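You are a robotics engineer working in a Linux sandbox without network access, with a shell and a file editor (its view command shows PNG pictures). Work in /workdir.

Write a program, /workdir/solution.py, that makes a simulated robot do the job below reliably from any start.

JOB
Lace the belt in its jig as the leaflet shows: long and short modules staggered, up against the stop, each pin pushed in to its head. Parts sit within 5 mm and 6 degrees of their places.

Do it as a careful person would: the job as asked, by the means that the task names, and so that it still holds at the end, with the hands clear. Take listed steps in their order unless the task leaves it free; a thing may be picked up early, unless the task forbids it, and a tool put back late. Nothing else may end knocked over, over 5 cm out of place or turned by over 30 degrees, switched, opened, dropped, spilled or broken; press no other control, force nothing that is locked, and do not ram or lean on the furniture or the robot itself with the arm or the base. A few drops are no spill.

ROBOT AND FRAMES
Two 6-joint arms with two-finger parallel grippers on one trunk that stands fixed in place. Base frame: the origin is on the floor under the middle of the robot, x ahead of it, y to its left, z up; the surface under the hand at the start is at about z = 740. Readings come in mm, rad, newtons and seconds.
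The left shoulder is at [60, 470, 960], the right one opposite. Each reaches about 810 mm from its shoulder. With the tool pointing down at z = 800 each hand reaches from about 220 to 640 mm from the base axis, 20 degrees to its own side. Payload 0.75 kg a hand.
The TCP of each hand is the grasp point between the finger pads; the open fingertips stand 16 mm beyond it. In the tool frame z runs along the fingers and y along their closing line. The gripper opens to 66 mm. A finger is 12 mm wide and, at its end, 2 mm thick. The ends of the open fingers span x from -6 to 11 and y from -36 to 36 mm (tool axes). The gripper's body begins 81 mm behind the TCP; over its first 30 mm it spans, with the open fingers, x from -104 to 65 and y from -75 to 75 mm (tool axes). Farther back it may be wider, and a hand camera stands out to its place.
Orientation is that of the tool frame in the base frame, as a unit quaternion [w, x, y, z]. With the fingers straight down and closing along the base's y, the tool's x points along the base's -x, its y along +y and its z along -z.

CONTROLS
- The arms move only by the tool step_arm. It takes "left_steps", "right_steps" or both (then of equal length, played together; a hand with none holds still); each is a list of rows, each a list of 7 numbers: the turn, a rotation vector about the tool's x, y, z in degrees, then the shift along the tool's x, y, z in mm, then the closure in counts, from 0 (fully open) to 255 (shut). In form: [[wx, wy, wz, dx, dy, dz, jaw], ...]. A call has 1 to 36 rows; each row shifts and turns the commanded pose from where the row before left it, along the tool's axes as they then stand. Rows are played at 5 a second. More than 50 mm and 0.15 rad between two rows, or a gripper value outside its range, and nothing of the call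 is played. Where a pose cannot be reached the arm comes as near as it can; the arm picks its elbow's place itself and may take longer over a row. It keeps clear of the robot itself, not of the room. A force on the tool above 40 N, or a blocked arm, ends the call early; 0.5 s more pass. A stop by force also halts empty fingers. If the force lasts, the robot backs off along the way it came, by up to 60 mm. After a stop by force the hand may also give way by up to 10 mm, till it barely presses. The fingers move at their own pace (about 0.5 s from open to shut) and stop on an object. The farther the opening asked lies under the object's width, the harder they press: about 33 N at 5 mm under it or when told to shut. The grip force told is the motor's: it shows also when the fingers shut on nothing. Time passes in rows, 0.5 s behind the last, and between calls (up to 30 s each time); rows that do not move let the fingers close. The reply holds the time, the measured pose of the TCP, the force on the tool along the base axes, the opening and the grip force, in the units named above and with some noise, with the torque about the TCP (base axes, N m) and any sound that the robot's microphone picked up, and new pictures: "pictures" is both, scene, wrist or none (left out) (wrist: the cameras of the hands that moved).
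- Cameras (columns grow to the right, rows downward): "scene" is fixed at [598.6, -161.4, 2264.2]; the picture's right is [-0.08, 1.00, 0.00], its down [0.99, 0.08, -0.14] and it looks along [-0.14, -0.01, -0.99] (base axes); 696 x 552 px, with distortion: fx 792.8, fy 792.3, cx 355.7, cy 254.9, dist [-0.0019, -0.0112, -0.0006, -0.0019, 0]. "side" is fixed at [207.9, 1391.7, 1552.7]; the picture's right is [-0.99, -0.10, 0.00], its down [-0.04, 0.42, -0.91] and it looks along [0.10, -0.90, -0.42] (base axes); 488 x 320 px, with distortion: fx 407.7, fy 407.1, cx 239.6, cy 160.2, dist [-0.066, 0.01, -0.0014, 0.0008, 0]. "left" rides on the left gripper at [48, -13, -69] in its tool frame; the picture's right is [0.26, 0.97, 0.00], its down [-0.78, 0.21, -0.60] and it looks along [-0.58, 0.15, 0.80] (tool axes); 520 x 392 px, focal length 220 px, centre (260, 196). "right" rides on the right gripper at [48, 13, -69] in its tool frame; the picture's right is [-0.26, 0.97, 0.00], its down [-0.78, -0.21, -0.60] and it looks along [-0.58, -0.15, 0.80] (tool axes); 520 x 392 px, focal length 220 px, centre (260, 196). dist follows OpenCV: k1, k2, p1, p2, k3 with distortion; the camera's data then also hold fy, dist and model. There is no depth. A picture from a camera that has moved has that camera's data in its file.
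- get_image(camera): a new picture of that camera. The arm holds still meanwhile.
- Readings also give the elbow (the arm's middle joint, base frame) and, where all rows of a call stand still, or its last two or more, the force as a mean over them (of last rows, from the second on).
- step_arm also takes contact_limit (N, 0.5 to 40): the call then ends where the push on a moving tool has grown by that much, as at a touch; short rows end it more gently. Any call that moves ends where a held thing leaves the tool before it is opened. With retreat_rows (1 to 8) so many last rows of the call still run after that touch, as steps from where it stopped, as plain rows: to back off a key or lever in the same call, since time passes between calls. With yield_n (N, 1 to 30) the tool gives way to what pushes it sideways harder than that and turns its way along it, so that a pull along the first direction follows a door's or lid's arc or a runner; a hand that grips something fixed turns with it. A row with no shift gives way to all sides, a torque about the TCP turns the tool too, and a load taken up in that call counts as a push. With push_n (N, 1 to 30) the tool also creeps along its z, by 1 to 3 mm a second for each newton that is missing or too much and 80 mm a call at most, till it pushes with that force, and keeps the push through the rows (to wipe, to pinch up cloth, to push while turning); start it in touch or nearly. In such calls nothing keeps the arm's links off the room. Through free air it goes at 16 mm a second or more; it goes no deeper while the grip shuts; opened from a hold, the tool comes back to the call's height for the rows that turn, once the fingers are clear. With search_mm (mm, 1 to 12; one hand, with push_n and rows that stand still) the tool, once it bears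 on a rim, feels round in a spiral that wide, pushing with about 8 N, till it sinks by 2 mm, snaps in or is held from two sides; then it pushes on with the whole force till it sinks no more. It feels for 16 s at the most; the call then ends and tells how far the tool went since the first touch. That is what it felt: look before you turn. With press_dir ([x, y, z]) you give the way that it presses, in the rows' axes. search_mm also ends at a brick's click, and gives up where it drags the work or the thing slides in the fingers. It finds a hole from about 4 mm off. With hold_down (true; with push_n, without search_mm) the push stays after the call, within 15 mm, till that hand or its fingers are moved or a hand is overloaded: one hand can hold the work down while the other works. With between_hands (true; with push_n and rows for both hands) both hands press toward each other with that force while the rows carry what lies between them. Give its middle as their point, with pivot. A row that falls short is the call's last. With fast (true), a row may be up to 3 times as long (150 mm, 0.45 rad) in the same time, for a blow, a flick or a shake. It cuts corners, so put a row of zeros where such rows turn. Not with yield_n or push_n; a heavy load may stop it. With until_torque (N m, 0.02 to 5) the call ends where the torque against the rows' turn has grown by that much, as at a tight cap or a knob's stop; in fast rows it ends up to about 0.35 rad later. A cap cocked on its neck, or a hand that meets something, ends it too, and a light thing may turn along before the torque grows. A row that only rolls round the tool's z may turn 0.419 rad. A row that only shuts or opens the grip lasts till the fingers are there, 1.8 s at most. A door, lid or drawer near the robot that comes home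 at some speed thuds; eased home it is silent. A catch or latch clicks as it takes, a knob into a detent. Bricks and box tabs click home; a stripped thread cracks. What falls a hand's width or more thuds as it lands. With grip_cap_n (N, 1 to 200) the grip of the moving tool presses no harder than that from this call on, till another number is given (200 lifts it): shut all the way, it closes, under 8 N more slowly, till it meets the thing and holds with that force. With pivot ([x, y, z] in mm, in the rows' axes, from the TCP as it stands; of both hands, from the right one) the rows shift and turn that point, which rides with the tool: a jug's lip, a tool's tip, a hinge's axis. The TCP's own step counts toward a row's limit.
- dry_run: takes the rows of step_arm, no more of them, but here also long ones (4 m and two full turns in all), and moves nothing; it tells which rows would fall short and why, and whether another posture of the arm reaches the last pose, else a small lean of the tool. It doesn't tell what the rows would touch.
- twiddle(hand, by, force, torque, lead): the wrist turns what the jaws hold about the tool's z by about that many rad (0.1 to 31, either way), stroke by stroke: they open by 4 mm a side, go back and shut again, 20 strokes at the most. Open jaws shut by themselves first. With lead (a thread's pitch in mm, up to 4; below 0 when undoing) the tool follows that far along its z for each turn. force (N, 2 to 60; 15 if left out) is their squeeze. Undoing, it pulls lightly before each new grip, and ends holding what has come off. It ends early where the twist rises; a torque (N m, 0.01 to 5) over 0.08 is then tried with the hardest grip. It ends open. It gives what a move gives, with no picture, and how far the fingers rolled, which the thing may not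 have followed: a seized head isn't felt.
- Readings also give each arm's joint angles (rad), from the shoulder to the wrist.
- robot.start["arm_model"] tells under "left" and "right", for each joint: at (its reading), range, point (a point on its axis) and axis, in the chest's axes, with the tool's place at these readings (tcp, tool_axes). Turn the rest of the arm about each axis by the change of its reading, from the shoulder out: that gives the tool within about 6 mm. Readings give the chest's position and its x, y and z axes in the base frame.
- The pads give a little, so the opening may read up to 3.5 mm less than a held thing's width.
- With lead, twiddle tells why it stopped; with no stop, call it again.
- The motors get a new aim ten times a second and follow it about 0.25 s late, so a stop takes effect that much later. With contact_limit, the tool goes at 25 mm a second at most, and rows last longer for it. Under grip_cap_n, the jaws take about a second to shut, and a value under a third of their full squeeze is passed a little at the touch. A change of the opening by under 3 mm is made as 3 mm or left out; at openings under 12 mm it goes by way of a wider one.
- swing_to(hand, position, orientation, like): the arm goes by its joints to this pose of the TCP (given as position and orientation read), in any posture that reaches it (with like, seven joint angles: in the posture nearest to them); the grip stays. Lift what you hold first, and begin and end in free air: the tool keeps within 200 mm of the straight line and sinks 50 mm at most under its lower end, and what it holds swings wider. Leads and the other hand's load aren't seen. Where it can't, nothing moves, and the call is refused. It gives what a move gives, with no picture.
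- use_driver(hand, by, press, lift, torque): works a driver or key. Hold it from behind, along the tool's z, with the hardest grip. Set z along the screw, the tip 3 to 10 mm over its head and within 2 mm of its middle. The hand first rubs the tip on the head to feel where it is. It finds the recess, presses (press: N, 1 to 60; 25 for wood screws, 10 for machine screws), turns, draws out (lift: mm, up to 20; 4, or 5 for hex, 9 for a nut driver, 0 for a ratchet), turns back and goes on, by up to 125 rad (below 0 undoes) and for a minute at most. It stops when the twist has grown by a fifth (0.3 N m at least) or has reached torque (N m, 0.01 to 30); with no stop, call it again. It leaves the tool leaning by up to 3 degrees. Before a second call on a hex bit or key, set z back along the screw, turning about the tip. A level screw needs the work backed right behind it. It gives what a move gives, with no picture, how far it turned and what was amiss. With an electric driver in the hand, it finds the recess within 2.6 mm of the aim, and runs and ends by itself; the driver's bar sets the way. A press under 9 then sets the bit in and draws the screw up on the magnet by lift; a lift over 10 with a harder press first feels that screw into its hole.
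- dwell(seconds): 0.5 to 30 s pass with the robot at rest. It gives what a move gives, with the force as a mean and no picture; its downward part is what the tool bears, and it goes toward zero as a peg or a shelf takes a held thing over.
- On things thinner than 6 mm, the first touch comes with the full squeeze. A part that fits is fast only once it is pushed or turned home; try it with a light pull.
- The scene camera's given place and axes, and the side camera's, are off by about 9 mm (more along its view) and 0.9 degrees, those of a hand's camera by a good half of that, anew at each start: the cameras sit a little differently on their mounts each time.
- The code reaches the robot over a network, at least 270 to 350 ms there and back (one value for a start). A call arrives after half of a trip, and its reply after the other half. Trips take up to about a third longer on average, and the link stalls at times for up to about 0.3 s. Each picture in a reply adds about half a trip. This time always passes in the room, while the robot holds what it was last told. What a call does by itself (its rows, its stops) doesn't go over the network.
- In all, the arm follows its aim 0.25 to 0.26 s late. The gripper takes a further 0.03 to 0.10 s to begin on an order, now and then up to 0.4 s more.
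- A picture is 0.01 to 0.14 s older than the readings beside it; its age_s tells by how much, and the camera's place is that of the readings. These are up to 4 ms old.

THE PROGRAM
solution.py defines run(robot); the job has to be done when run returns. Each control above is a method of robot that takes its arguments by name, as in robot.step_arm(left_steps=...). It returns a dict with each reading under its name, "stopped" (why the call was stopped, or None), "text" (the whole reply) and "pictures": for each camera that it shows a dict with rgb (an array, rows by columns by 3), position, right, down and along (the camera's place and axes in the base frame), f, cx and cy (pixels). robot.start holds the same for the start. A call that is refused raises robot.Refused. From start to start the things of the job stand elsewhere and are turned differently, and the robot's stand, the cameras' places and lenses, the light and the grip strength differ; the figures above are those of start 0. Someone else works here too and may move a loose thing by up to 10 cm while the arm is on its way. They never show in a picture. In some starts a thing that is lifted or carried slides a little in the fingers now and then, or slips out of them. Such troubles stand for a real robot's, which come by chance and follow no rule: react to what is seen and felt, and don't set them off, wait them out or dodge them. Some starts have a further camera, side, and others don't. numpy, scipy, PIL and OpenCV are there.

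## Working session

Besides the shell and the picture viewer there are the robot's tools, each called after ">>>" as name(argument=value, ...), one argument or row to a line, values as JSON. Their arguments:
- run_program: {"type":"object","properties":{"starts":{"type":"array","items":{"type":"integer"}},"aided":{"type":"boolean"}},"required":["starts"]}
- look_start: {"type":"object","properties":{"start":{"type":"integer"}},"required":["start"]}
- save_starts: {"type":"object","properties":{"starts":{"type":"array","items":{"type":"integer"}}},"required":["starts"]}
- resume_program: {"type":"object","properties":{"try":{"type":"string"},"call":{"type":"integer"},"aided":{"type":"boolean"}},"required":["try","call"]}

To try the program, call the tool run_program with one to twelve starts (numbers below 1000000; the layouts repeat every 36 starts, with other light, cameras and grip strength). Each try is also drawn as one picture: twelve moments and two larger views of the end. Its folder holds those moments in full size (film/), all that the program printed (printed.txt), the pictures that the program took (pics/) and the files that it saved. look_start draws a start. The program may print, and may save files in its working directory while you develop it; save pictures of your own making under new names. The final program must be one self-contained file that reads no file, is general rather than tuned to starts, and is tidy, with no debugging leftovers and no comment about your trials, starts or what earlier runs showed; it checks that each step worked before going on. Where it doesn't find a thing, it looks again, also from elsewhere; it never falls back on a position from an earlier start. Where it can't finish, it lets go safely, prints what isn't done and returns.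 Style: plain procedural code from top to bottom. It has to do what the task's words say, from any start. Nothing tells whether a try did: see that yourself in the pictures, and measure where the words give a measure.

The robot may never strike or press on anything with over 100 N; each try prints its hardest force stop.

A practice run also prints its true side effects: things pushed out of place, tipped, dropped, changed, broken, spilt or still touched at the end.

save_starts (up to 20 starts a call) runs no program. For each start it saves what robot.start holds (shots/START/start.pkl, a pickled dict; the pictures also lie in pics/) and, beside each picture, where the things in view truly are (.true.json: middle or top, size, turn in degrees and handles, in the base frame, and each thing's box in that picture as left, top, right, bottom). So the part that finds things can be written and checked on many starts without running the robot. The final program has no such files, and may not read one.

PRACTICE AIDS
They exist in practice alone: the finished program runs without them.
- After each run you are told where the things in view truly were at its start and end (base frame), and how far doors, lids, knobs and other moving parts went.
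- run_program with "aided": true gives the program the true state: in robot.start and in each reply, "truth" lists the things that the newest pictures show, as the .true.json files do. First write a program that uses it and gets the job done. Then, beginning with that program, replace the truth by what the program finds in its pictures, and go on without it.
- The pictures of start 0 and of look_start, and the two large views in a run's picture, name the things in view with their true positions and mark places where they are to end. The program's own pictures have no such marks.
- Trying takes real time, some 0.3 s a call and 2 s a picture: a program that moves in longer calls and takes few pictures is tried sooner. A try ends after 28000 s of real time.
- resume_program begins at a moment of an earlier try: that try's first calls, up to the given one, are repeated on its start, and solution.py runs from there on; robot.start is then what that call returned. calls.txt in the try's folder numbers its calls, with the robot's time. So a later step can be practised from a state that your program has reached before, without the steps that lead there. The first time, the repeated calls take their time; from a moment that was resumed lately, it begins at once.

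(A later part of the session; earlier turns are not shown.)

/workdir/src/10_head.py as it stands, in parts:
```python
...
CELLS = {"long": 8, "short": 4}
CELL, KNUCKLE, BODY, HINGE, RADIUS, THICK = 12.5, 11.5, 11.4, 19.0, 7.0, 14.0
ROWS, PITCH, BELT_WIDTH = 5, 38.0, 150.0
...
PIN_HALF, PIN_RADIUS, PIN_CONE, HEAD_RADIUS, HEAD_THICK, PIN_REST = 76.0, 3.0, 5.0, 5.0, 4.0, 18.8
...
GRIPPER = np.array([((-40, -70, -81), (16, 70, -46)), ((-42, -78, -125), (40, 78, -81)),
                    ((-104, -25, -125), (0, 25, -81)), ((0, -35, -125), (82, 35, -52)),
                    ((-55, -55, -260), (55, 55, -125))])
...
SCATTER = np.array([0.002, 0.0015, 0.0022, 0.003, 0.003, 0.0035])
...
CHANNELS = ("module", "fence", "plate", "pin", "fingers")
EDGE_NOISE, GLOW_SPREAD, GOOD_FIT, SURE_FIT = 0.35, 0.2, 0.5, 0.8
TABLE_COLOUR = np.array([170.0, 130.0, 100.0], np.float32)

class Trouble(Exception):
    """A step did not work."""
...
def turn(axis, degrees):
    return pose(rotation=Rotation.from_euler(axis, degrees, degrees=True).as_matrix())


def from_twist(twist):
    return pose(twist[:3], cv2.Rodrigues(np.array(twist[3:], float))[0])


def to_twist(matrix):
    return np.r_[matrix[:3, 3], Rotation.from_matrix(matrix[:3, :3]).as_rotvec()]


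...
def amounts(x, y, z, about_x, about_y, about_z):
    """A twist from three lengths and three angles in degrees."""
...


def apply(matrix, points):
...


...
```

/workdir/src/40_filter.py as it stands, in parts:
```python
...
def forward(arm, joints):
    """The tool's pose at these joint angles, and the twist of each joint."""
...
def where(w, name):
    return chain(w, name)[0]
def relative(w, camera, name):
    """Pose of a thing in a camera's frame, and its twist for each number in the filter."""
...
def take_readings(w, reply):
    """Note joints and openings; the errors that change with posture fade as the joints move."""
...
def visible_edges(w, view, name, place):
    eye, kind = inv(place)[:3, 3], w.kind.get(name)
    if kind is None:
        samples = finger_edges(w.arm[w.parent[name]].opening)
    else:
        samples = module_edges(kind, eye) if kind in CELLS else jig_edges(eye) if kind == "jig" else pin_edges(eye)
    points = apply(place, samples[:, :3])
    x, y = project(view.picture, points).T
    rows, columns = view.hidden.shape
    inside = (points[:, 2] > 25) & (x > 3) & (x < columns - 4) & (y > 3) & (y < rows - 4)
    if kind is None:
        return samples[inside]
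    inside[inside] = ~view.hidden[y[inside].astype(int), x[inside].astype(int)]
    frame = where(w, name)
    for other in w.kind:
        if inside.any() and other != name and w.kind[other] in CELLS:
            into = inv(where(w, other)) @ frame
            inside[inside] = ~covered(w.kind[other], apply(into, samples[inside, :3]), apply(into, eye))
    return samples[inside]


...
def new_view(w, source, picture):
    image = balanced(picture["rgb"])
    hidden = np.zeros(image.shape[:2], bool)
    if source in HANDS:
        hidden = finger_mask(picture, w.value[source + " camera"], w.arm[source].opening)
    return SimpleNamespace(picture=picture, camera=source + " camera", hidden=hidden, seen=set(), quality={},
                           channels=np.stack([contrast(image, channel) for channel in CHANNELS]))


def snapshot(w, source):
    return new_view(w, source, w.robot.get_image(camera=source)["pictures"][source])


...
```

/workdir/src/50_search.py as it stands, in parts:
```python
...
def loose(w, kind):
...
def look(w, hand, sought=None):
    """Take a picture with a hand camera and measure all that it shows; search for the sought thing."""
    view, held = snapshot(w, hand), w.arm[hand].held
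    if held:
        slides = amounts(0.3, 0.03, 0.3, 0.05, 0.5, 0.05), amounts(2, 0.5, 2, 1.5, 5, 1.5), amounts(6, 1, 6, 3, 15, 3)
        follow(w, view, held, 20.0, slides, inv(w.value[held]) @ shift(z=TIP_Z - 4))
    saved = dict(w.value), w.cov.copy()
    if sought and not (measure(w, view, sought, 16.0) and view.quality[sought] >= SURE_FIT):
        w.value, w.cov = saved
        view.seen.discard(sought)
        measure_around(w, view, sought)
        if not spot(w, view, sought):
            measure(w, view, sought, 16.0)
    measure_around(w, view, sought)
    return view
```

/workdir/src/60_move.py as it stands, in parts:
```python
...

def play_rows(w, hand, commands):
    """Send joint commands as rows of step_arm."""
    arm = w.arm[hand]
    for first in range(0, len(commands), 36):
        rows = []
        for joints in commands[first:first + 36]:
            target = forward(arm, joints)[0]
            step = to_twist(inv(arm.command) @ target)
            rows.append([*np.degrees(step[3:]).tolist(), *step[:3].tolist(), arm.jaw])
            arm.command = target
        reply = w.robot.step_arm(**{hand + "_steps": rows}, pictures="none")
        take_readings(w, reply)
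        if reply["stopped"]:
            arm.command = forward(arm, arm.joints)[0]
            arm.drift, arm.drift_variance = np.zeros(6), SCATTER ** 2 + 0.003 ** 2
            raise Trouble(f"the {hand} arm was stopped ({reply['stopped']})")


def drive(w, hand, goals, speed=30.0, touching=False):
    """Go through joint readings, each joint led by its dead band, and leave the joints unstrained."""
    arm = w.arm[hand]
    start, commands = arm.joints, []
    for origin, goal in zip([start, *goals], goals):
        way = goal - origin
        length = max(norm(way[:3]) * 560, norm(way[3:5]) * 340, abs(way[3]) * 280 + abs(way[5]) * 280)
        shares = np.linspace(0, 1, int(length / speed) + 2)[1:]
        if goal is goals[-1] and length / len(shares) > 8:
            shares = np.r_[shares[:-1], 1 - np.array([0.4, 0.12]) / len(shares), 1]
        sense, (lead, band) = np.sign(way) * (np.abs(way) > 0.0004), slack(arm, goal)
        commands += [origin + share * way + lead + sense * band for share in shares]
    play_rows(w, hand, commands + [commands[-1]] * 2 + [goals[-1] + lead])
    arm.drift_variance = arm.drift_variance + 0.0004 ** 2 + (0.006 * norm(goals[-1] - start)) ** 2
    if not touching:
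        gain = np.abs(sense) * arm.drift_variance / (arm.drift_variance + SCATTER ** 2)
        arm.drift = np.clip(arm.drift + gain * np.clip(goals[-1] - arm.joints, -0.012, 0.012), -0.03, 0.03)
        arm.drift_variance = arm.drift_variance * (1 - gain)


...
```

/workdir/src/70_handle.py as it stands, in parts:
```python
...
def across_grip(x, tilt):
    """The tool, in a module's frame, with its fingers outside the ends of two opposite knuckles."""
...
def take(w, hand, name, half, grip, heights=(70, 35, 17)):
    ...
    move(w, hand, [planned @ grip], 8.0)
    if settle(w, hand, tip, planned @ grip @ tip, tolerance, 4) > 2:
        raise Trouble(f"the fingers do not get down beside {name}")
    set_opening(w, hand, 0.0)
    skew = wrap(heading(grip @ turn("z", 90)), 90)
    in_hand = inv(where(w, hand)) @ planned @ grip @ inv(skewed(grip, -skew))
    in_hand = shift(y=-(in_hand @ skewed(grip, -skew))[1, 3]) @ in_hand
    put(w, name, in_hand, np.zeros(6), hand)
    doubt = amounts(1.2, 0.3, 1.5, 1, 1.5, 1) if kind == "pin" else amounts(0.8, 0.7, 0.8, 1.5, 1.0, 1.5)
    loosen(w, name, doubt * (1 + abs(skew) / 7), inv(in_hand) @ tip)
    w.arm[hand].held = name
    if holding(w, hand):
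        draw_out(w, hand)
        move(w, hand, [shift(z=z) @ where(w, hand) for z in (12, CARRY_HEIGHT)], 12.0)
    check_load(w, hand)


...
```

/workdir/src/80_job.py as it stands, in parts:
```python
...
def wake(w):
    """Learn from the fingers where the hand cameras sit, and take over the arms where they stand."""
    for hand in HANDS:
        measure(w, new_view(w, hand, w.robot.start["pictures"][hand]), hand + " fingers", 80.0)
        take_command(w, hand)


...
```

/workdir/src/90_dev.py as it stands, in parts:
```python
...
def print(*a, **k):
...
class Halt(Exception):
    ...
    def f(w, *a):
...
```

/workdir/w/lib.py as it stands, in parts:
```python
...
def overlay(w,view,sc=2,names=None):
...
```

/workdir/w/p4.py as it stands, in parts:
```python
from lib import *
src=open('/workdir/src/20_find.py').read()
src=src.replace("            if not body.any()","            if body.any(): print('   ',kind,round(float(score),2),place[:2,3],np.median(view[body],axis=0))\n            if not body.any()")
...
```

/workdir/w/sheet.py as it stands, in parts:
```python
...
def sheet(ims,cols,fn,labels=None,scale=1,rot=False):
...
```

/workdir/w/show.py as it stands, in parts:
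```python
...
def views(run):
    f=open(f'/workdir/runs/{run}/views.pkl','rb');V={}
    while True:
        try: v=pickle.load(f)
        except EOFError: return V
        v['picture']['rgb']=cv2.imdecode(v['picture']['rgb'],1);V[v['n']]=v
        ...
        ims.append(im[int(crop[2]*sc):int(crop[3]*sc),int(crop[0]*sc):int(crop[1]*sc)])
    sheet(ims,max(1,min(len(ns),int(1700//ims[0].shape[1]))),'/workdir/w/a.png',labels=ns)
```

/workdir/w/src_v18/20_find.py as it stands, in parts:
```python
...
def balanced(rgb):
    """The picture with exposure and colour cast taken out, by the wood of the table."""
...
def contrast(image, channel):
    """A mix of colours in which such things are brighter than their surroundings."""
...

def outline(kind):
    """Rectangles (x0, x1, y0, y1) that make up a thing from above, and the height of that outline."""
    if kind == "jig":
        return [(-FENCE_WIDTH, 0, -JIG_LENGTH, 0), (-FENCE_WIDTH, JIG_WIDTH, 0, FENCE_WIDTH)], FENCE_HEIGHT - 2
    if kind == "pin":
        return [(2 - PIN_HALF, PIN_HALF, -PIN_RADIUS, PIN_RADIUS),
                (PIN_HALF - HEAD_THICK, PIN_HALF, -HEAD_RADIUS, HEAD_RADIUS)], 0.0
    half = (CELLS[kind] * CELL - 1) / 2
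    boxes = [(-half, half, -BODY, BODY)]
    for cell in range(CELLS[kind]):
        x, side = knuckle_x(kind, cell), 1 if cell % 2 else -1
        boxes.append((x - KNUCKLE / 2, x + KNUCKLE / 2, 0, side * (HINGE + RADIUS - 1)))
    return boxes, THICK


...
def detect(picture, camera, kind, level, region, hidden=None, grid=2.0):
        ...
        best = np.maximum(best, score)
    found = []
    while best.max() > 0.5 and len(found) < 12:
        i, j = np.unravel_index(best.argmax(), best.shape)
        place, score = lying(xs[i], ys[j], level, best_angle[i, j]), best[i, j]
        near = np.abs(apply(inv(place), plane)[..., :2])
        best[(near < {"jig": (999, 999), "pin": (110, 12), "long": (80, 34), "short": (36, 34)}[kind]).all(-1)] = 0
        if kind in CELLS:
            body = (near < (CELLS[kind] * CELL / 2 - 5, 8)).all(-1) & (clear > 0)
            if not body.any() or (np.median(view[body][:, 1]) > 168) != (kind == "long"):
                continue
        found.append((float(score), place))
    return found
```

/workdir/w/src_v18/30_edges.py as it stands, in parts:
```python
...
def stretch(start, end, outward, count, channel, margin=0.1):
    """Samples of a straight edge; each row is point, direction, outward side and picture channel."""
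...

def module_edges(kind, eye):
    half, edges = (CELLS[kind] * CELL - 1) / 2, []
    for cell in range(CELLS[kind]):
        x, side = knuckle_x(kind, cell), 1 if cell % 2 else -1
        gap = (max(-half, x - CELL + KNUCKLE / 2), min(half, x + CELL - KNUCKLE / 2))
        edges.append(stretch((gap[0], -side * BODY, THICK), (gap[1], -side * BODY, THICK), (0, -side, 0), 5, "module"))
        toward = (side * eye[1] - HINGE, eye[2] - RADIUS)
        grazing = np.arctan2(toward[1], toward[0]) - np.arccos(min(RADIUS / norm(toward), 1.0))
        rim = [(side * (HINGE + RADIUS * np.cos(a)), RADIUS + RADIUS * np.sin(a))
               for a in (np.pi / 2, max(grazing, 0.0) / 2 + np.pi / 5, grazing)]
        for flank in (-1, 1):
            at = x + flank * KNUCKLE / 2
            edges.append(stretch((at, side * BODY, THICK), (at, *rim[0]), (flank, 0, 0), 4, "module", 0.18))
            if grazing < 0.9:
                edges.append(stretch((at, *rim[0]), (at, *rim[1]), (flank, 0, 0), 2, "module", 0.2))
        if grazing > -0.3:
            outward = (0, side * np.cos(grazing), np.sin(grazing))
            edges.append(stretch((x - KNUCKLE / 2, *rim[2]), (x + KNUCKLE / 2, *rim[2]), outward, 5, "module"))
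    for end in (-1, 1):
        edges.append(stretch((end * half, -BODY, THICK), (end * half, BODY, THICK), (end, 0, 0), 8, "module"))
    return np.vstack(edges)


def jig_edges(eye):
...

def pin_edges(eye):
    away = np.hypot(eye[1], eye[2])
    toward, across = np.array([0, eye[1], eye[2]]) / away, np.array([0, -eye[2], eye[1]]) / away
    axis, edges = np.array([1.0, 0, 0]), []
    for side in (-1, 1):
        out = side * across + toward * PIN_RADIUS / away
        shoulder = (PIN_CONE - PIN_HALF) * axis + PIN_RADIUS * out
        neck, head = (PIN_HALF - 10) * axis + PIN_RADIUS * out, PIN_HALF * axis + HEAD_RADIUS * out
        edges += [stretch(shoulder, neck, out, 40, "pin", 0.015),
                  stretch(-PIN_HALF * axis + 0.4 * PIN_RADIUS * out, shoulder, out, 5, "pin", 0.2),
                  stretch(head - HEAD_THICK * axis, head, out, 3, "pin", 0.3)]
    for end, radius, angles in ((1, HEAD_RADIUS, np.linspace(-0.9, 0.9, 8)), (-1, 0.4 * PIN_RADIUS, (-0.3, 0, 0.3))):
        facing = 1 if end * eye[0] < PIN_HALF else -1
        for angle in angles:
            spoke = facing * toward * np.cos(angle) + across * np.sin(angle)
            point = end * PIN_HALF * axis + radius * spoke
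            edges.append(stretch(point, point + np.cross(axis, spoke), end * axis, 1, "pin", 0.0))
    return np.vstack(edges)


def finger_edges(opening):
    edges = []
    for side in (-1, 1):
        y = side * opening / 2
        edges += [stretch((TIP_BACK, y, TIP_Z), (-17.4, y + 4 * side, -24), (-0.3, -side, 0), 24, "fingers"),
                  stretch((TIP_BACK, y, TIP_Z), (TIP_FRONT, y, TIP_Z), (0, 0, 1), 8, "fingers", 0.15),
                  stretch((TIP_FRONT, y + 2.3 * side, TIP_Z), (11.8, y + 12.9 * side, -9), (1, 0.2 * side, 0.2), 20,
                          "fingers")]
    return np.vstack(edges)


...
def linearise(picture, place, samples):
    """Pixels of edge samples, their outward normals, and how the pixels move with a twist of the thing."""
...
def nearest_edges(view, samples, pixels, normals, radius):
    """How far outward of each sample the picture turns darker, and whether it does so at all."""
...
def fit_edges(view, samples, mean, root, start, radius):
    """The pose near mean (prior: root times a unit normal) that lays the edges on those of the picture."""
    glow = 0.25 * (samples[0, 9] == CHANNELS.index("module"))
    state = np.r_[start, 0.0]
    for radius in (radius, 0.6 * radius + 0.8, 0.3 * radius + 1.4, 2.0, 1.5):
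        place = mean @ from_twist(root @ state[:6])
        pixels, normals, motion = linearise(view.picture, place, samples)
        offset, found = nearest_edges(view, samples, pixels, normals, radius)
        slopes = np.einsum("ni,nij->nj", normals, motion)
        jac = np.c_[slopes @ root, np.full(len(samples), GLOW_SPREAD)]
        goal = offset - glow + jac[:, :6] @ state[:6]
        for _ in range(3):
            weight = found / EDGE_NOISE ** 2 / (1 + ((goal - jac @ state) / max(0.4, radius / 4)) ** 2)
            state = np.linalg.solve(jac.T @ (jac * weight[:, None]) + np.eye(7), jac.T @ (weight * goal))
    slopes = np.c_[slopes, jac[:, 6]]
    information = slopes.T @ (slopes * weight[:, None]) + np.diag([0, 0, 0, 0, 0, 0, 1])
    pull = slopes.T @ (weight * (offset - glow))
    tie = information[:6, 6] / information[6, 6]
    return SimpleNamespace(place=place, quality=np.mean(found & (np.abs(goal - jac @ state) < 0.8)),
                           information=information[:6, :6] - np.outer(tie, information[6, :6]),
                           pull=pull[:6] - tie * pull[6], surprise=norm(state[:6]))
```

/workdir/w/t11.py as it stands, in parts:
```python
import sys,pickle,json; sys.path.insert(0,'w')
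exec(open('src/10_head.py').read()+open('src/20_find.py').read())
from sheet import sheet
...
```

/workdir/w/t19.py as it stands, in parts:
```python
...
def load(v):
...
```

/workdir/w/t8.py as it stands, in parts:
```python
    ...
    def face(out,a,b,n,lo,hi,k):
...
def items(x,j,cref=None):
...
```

```bash
cd /workdir && cat > w/p5.py <<'EOF'
from lib import *
from show import views
import os
R={('scene','long'):[],('scene','short'):[],('hand','long'):[],('hand','short'):[]}
for s in range(36):
    st=pickle.load(open(f'/workdir/shots/{s}/start.pkl','rb'))
    for cam in ('scene','left','right'):
        pic=st['pictures'][cam]; img=balanced(pic['rgb'])
        for t in json.load(open(f'/workdir/shots/{s}/pics/000_{cam}.true.json'))['things']:
            k=t['name'].split()[0]
            if k in CELLS and cam=='scene':
                b=t['box']; x,y=int((b[0]+b[2])/2),int((b[1]+b[3])/2)
                c=np.median(img[y-1:y+2,x-1:x+2].reshape(-1,3),axis=0)
                if c[1]>110 and c[2]>0.8*c[0]: R['scene',k].append([*c,s])
for run in sorted(os.listdir('/workdir/runs')):
    if not os.path.exists(f'/workdir/runs/{run}/views.pkl') or run<'015': continue
    for n,v in views(run).items():
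        if 'value' not in v or n%2: continue
        img=None
        for name,ok,U in v['marks']:
            if ok and v['kind'][name] in CELLS and len(U)>70:
                if img is None: img=balanced(v['picture']['rgb'])
                # centre of the body: mean of the marks is near it
                x,y=U.mean(0).astype(int)
                c=np.median(img[max(y-3,0):y+4,max(x-3,0):x+4].reshape(-1,3),axis=0)
                if c[1]>90 and c[2]>0.8*c[0]: R['hand',v['kind'][name]].append([*c,int(run.split('start')[1])])
im=np.full((700,1400,3),255,np.uint8)
for (cam,k),a in R.items():
    a=np.array(a); r=a[:,2]/a[:,0]
    print(cam,k,len(a),'green',np.percentile(a[:,1],[0,1,5,50,95,99,100]),'b/r',np.percentile(r,[0,1,5,50,95,99,100]))
    for g,q in zip(a[:,1],r): cv2.circle(im,(int(g*2)+(700 if cam=='hand' else 0),int((1.45-q)*1000)),2,(255,0,0) if k=='short' else (0,0,255),-1)
for q in (0.9,1.0,1.1,1.2,1.3): cv2.line(im,(0,int((1.45-q)*1000)),(1400,int((1.45-q)*1000)),(200,200,200)); cv2.putText(im,str(q),(0,int((1.45-q)*1000)),0,0.5,(0,0,0))
for o in (0,700):
  for g in (100,150,200,250,300): cv2.line(im,(g*2+o,0),(g*2+o,700),(200,200,200)); cv2.putText(im,str(g),(g*2+o,690),0,0.5,(0,0,0))
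cv2.imwrite('/workdir/w/a.png',im)
EOF
cd w && python p5.py
```

```text
Traceback (most recent call last):
  File "/workdir/w/p5.py", line 12, in <module>
    b=t['box']; x,y=int((b[0]+b[2])/2),int((b[1]+b[3])/2)
      ~^^^^^^^
KeyError: 'box'
```

View /workdir/w/a.png

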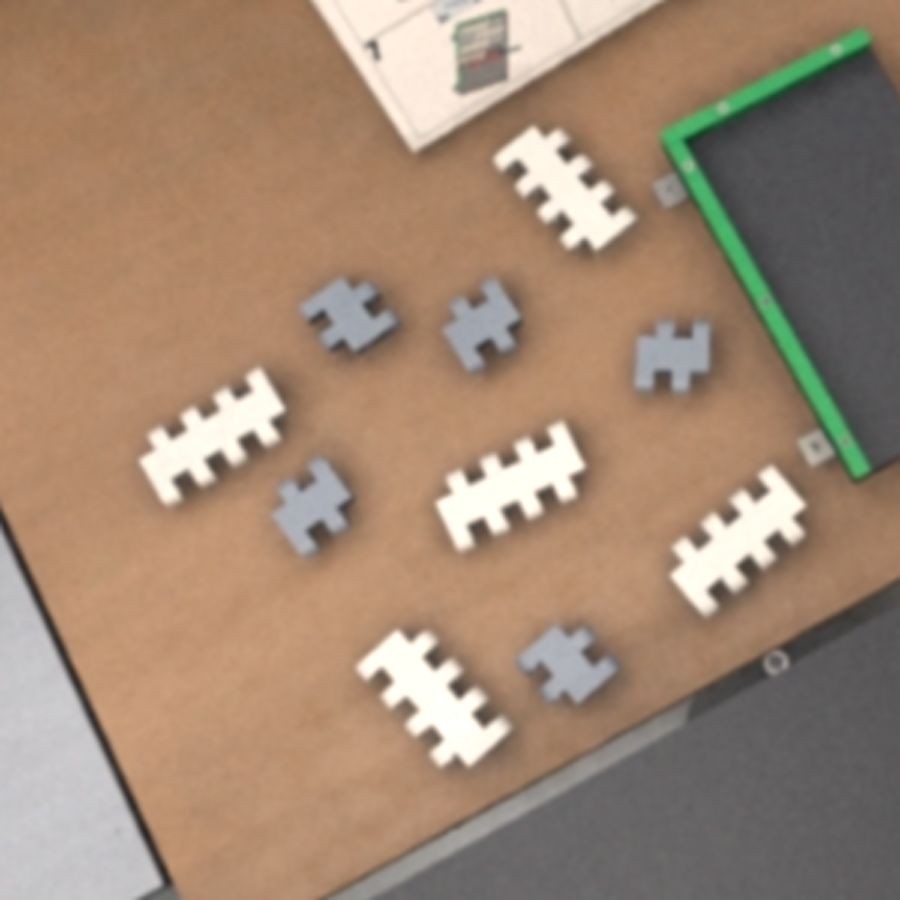

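```bash
cd /workdir && python -c "
import json;print(json.load(open('shots/0/pics/000_scene.true.json'))['things'][0])"; cd w; sed -i "s/b=t\['box'\]/b=[v for k_,v in t.items() if 'box' in k_ or 'pixel' in k_ or 'px' in k_][0]/" p5.py; python p5.py
```

```text
{'name': 'long belt module', 'centre': [292.0, 177.0, 747.0], 'size': [99.0, 52.0, 14.0], 'yaw': -100.0, 'tilt': 0, 'foot_top_z': [740.0, 754.0], 'box': [498, 207, 554, 242]}Traceback (most recent call last):
  File "/workdir/w/p5.py", line 12, in <module>
    b=[v for k_,v in t.items() if 'box' in k_ or 'pixel' in k_ or 'px' in k_][0]; x,y=int((b[0]+b[2])/2),int((b[1]+b[3])/2)
      ~~~~~~~~~~~~~~~~~~~~~~~~~~~~~~~~~~~~~~~~~~~~~~~~~~~~~~~~~~~~~~~~~~~~~~~^^^
IndexError: list index out of range
```

View /workdir/w/a.png

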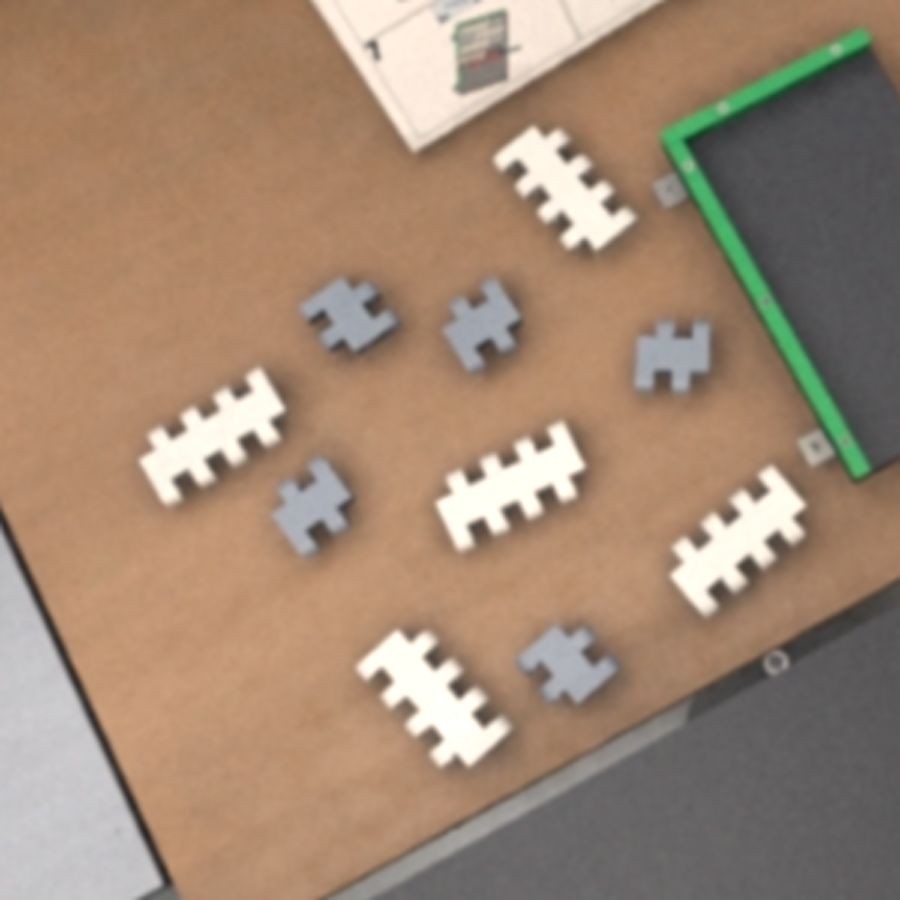

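```bash
cd /workdir/w; sed -i "s/if k in CELLS and cam=='scene':/if k in CELLS and cam=='scene' and 'box' in t:/" p5.py; python p5.py
```

```text
scene long 172 green [119.76 165.62 191.27 232.56 258.58 266.77 278.58] b/r [0.84 0.84 0.86 0.91 0.96 0.98 0.98]
scene short 167 green [111.28 114.61 124.98 156.04 174.75 178.06 181.5 ] b/r [1.01 1.01 1.02 1.07 1.13 1.15 1.16]
hand long 527 green [ 90.19 157.81 192.72 232.52 265.74 284.56 307.81] b/r [0.81 0.84 0.86 0.94 0.98 1.01 1.11]
hand short 270 green [102.24 119.11 132.03 160.4  184.43 196.46 205.48] b/r [0.96 0.99 1.01 1.08 1.12 1.14 1.15]
```

View /workdir/w/a.png

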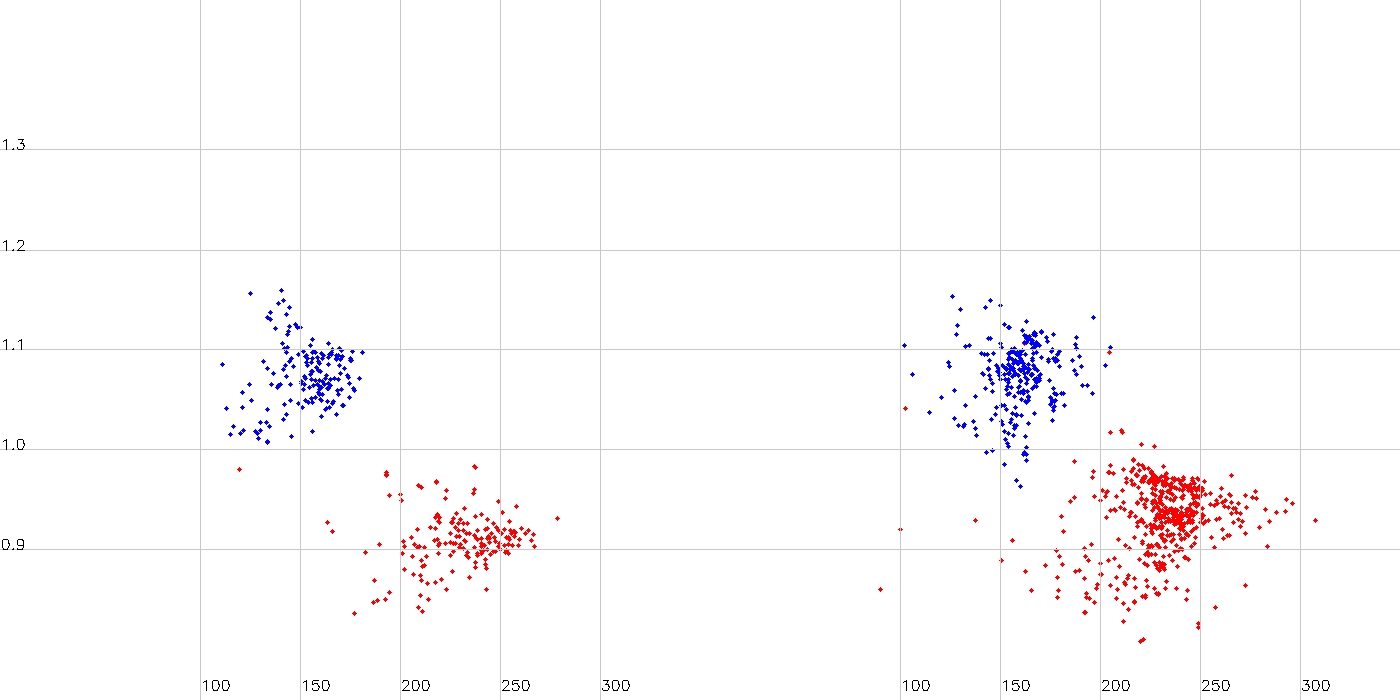

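>>> save_starts(
  starts=[55,65,68,101],
)

```text
shots/55: start.pkl, pics/000_scene.true.json, pics/000_right.true.json, pics/000_left.true.json, pics/000_side.true.json
shots/65: start.pkl, pics/000_scene.true.json, pics/000_right.true.json, pics/000_left.true.json, pics/000_side.true.json
shots/68: start.pkl, pics/000_scene.true.json, pics/000_right.true.json, pics/000_left.true.json, pics/000_side.true.json
shots/101: start.pkl, pics/000_scene.true.json, pics/000_right.true.json, pics/000_left.true.json, pics/000_side.true.json
```

```bash
cd /workdir && cat > w/p6.py <<'EOF'
from lib import *
import glob,os
for s in (19,55,29,65,101,32,68):
    T=json.load(open(f'/workdir/shots/{s}/pics/000_scene.true.json'))['things']
    print(s,[(t['centre'][:2],t['yaw']) for t in T if t['name'].startswith('short')][-2:])
D=[]
for s in range(36):
    T=json.load(open(f'/workdir/shots/{s}/pics/000_scene.true.json'))['things']
    D+=[(round(min(np.hypot(t['centre'][0]-60,t['centre'][1]-y) for y in (470,-470))),s,t['name'][:5],t['centre'][:2]) for t in T if 'module' in t['name']]
print(sorted(D)[::-1][:16])
fs=sorted(glob.glob(f'/workdir/runs/021_start29/state_*.pkl'),key=lambda f:int(f.split('_')[-1][:-4]))
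w=SimpleNamespace(**pickle.load(open(fs[-1],'rb'))[0])
L=apply(where(w,'jig'),w.leaflet); print(L[::28][[0,-1]], where(w,'jig')[:3,3])
tool=where(w,loose(w,'short')[0])@turn('z',180)@across_grip(0,35)
loc=apply(inv(tool),L)
for lo,hi in GRIPPER:
    m=((loc>lo-4)&(loc<hi+4)).all(1); print(L[m][:4],loc[m][:4])
EOF
cd w; python p6.py
```

```text
19 [([666.0, 129.0], -59.0), ([605.0, 47.0], 107.0)]
55 [([666.0, 129.0], -59.0), ([605.0, 47.0], 107.0)]
29 [([507.0, -84.0], -111.0), ([684.0, -158.0], 34.0)]
65 [([507.0, -84.0], -111.0), ([684.0, -158.0], 34.0)]
101 [([507.0, -84.0], -111.0), ([685.0, -157.0], 34.0)]
32 [([509.0, 46.0], -149.0), ([577.0, -98.0], 40.0)]
68 [([509.0, 46.0], -149.0), ([577.0, -98.0], 40.0)]
[(716, 14, 'long ', [648.0, 61.0]), (703, 8, 'long ', [596.0, 15.0]), (700, 33, 'short', [647.0, 89.0]), (698, 29, 'short', [684.0, -158.0]), (696, 26, 'short', [573.0, 0.0]), (695, 19, 'short', [666.0, 129.0]), (695, 18, 'long ', [574.0, -2.0]), (694, 10, 'long ', [598.0, -32.0]), (693, 3, 'short', [621.0, 63.0]), (692, 0, 'short', [588.0, -22.0]), (690, 19, 'short', [605.0, 47.0]), (690, 16, 'short', [621.0, 69.0]), (686, 15, 'long ', [578.0, 21.0]), (686, 11, 'long ', [578.0, -20.0]), (685, 13, 'long ', [600.0, -48.0]), (683, 5, 'short', [592.0, 42.0])]
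[[ 696.79 -657.95  739.93]
 [ 659.21 -218.95  740.  ]] [ 529.99 -295.93  757.91]
[[ 683.36 -242.16  779.99]
 [ 682.29 -229.61  780.  ]
 [ 687.79 -229.15  790.  ]
 [ 693.29 -228.68  800.  ]] [[-24.92  73.44 -45.7 ]
 [-19.77  62.53 -42.09]
 [-10.11  65.29 -47.54]
 [ -0.46  68.05 -52.98]]
[] []
[] []
[] []
[] []
```

```bash
cd /workdir && cat > w/ed.py <<'EOF'
def sub(f,a,b,n=1):
    f='/workdir/src/'+f; s=open(f).read(); assert s.count(a)>=1,(f,a); open(f,'w').write(s.replace(a,b) if n==0 else s.replace(a,b,n))
def between(f,a,b,new):
    f='/workdir/src/'+f; s=open(f).read(); i=s.index(a); j=s.index(b,i) if b else len(s); open(f,'w').write(s[:i]+new+s[j:])
EOF
cd w && python - <<'EOF'
from ed import *
sub('20_find.py','''            body = (near < (CELLS[kind] * CELL / 2 - 5, 8)).all(-1) & (clear > 0)
            if not body.any() or (np.median(view[body][:, 1]) > 168) != (kind == "long"):
                continue
''','''            body = (near < (CELLS[kind] * CELL / 2 - 5, 8)).all(-1) & (clear > 0)
            if not body.any() or is_ivory(*np.median(view[body], axis=0)) != (kind == "long"):
                continue
''')
sub('20_find.py','''def outline(kind):''','''def is_ivory(red, green, blue):
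    """Tells the colour of the long modules from the bluish grey of the short ones."""
    return green > 190 + 600 * (blue / max(red, 1) - 1)


def outline(kind):''')
sub('10_head.py','CELL, KNUCKLE, BODY, HINGE, RADIUS, THICK = 12.5, 11.5, 11.4, 19.0, 7.0, 14.0','CELL, KNUCKLE, BODY, HINGE, RADIUS, BORE, THICK = 12.5, 11.5, 11.4, 19.0, 7.0, 3.3, 14.0')
sub('30_edges.py','''def module_edges(kind, eye):''','''def arc(centre, spokes, radius, outward, channel):
    """Samples of a circle round the x axis, like those of stretch; outward is 1, or -1 for a hole."""
    count = len(spokes)
    return np.c_[centre + radius * spokes, np.cross((1, 0, 0), spokes), outward * spokes,
                 np.full(count, CHANNELS.index(channel))]


def end_face(half, end):
    """The bore and the lower rim of a module's left (end = -1) or right (end = 1) face."""
    angles = np.radians(np.arange(0, 360, 20))
    spokes, centre = np.c_[0 * angles, end * np.sin(angles), -np.cos(angles)], (end * half, end * HINGE, RADIUS)
    return [arc(centre, spokes, BORE, -1, "module"), arc(centre, spokes[:4], RADIUS, 1, "module"),
            stretch((end * half, -end * BODY, 0), (end * half, end * HINGE, 0), (0, 0, -1), 10, "module")]


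def module_edges(kind, eye):''')
sub('30_edges.py','''(end, 0, 0), 8, "module"))
''','''(end, 0, 0), 8, "module"))
        if end * eye[0] - half > 0.35 * eye[2] and norm(eye) < 180:
            edges += end_face(half, end)
''')
between('30_edges.py','def pin_edges','def finger_edges','''def pin_edges(eye):
    away = np.hypot(eye[1], eye[2])
    toward, across = np.array([0, eye[1], eye[2]]) / away, np.array([0, -eye[2], eye[1]]) / away
    axis, edges = np.array([1.0, 0, 0]), []
    for side in (-1, 1):
        out = side * across + toward * PIN_RADIUS / away
        shoulder, neck = (PIN_CONE - PIN_HALF) * axis + PIN_RADIUS * out, (PIN_HALF - 10) * axis + PIN_RADIUS * out
        edges += [stretch(shoulder, neck, out, 40, "pin", 0.015),
                  stretch(-PIN_HALF * axis + 0.4 * PIN_RADIUS * out, shoulder, out, 6, "pin", 0.2)]
    for end, radius, angles in ((1, HEAD_RADIUS, np.linspace(-1, 1, 12)), (-1, 0.4 * PIN_RADIUS, np.linspace(-0.4, 0.4, 6))):
        facing = 1 if end * eye[0] < PIN_HALF else -1
        spokes = np.outer(facing * np.cos(angles), toward) + np.outer(np.sin(angles), across)
        edges.append(arc(end * PIN_HALF * axis, spokes, radius, 1, "pin"))
        edges[-1][:, 6:9] = end * axis
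    return np.vstack(edges)


''')
sub('30_edges.py','''    glow = 0.25 * (samples[0, 9] == CHANNELS.index("module"))
''','''    glow, glow_spread = GLOW.get(CHANNELS[int(samples[0, 9])], (0.0, 0.2))
''')
sub('30_edges.py','GLOW_SPREAD','glow_spread')
sub('10_head.py','''EDGE_NOISE, GLOW_SPREAD, GOOD_FIT, SURE_FIT = 0.35, 0.2, 0.5, 0.8
''','''# By how many pixels things look larger than they are, and the spread of that.
GLOW = {"module": (0.25, 0.2), "pin": (-0.2, 0.6)}
EDGE_NOISE, GOOD_FIT, SURE_FIT = 0.35, 0.5, 0.8
''')
sub('40_filter.py','''    inside[inside] = ~view.hidden[y[inside].astype(int), x[inside].astype(int)]
''','''    at = y[inside].astype(int), x[inside].astype(int)
    head = (samples[inside, 0] == PIN_HALF) & view.near_blue[at]
    inside[inside] = head | ~view.hidden[at]
''')
between('40_filter.py','    return SimpleNamespace(picture=picture, camera=source','def snapshot','''    near_blue = cv2.dilate((contrast(image, "pin") > 35).astype(np.uint8), np.ones((19, 19), np.uint8)) > 0
    return SimpleNamespace(picture=picture, camera=source + " camera", hidden=hidden, near_blue=near_blue, seen=set(),
                           quality={}, channels=np.stack([contrast(image, channel) for channel in CHANNELS]))


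''')
sub('50_search.py','slides = amounts(0.3, 0.03, 0.3, 0.05, 0.5, 0.05), amounts(2, 0.5, 2, 1.5, 5, 1.5), amounts(6, 1, 6, 3, 15, 3)',
 '''firm = 0.2 if w.kind[held] == "pin" else 1.0
        slides = [amounts(0.3, 0.03, 0.3, 0.05, 0.5, 0.05) * firm, amounts(2, 0.5 * firm, 2, 1.5 * firm, 5, 1.5 * firm),
                  amounts(6, firm, 6, 3 * firm, 15, 3 * firm)]''')
sub('70_handle.py','amounts(1.2, 0.3, 1.5, 1, 1.5, 1) if','amounts(0.7, 0.15, 0.7, 0.3, 0.6, 0.3) if')
between('60_move.py','def play_rows','def drive','''def play_rows(w, hand, commands):
    """Send joint commands as rows of step_arm, halving those that would step too far."""
    arm, poses = w.arm[hand], [w.arm[hand].command]
    for joints in commands:
        origin = poses[-1]
        step = to_twist(inv(origin) @ forward(arm, joints)[0])
        parts = 1 + int(max(norm(step[:3]) / 46, norm(step[3:]) / 0.14))
        poses += [origin @ from_twist(step * part / parts) for part in range(1, parts + 1)]
    for first in range(0, len(poses) - 1, 36):
        batch = poses[first:first + 37]
        steps = [to_twist(inv(before) @ after) for before, after in zip(batch, batch[1:])]
        rows = [[*np.degrees(step[3:]).tolist(), *step[:3].tolist(), arm.jaw] for step in steps]
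        reply = w.robot.step_arm(**{hand + "_steps": rows}, pictures="none")
        take_readings(w, reply)
        arm.command = batch[-1]
        if reply["stopped"]:
            arm.command = forward(arm, arm.joints)[0]
            arm.drift, arm.drift_variance = np.zeros(6), SCATTER ** 2 + 0.003 ** 2
            raise Trouble(f"the {hand} arm was stopped ({reply['stopped']})")


''')
sub('60_move.py','halving those','splitting those')
EOF
cat > p7.py <<'EOF'
from lib import *
from show import views
ims=[]
for run,ns in (('021_start19',(134,135,154)),('021_start3',(180,185,199)),('021_start29',(45,75,111))):
    V=views(run)
    for n in ns:
        v=V[n]; w=SimpleNamespace(**pickle.load(open(f'/workdir/runs/{run}/'+sorted([f for f in __import__('os').listdir(f'/workdir/runs/{run}') if f.startswith('state')])[0],'rb'))[0])
        w.value,w.kind,w.parent=v['value'],v['kind'],v['parent']; w.arm['right'].joints=v['joints']; w.arm['right'].opening=4.6
        for k in w.value: w.index.setdefault(k,slice(0,6))
        view=new_view(w,'right',v['picture'])
        names=[k for k in w.kind if w.kind[k] in CELLS or w.parent[k]]
        view.seen=set(names)
        ims.append(overlay(w,view,5,names)[:400,800:1400])
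        for k in names:
            if w.kind[k] in CELLS:
                M=relative(w,view.camera,k)[0]; S=visible_edges(w,view,k,M)
                b=np.abs(np.hypot(np.abs(S[:,1])-HINGE,S[:,2]-RADIUS)-BORE)<0.01
                if b.sum()>10:
                    px,nr,mo=linearise(view.picture,M,S); off,found=nearest_edges(view,S,px,nr,2.5)
                    print(run,n,k,len(S),np.where(found,off,np.nan)[b].round(1),np.where(found,off,np.nan)[-14:].round(1))
sheet(ims,3,'/workdir/w/a.png')
EOF
python p7.py
```

```text
021_start19 135 long 1 48 [ 1.1  1.   0.7  0.6  0.2  0.4 -0.1 -0.3 -0.3 -0.2 -0.5 -0.5 -0.5 -0.3 -0.1  0.1  nan  nan] [ nan -0.3 -0.  -0.2  0.   0.   0.1 -0.3 -0.2 -0.3 -0.4 -0.3 -0.2 -0.5]
021_start3 180 short 5 63 [-0.   0.7  0.6  1.5  1.6  1.6  1.3  0.8  0.4 -0.1 -0.5 -0.7 -1.1 -1.4 -1.2 -0.7  nan  nan] [ nan -0.5 -0.8 -1.1 -0.1 -0.1 -0.2 -0.4  0.1  0.  -0.1 -0.3 -0.3  nan]
021_start3 185 long 4 37 [nan nan nan nan nan nan nan nan nan nan nan nan nan] [-0.5  nan  0.2 -3.   0.6  0.5  0.5  0.5  0.6  0.5  0.6  0.6  nan -3. ]
021_start3 185 short 5 64 [-2.4  0.5  1.2  2.   2.2  2.3  1.7  1.   0.9  0.3 -0.1 -0.8 -1.5 -2.1 -1.7 -1.3 -0.6 -2. ] [ nan -0.8 -1.3 -2.5 -0.5 -0.5 -0.6 -0.1 -0.1 -0.2 -0.3 -0.5 -0.4  nan]
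021_start3 199 short 5 68 [ nan  nan -0.6 -0.4 -0.1  0.   0.3  0.   0.1  0.   0.2  0.1  0.   0.  -0.1  nan  nan  nan] [nan nan 0.4 0.2 0.5 0.7 1.2 3.1 nan nan nan nan nan nan]
021_start29 45 long 5 62 [-0.   0.2  0.5  0.7  0.9  0.4  0.3  0.   0.  -0.4 -0.2 -0.4 -0.7 -0.6 -0.4 -0.3 -0.1 -0.4] [ nan  0.1 -0.5 -0.3  0.1  0.   0.   0.2  0.2  0.2  0.3  0.4 -0.1  nan]
021_start29 75 short 1 63 [-0.4  0.1  0.4  1.   1.3  1.   0.9  0.6  0.6  0.  -0.3 -0.3 -1.  -1.  -1.1 -0.9 -0.7 -2.5] [ nan -0.6 -0.4 -0.8  nan -0.   0.1  0.1  nan  nan  nan  nan  nan  nan]
021_start29 111 long 4 63 [-0.5  0.9  1.1  1.9  2.   1.7  1.4  0.9  0.2  0.2 -0.6 -1.  -1.4 -1.8 -1.2 -0.9 -0.6 -1.5] [ nan -0.6 -1.1 -1.6 -0.5 -0.4 -0.3 -0.3 -0.4 -0.4 -0.4 -0.5 -0.4  nan]
```

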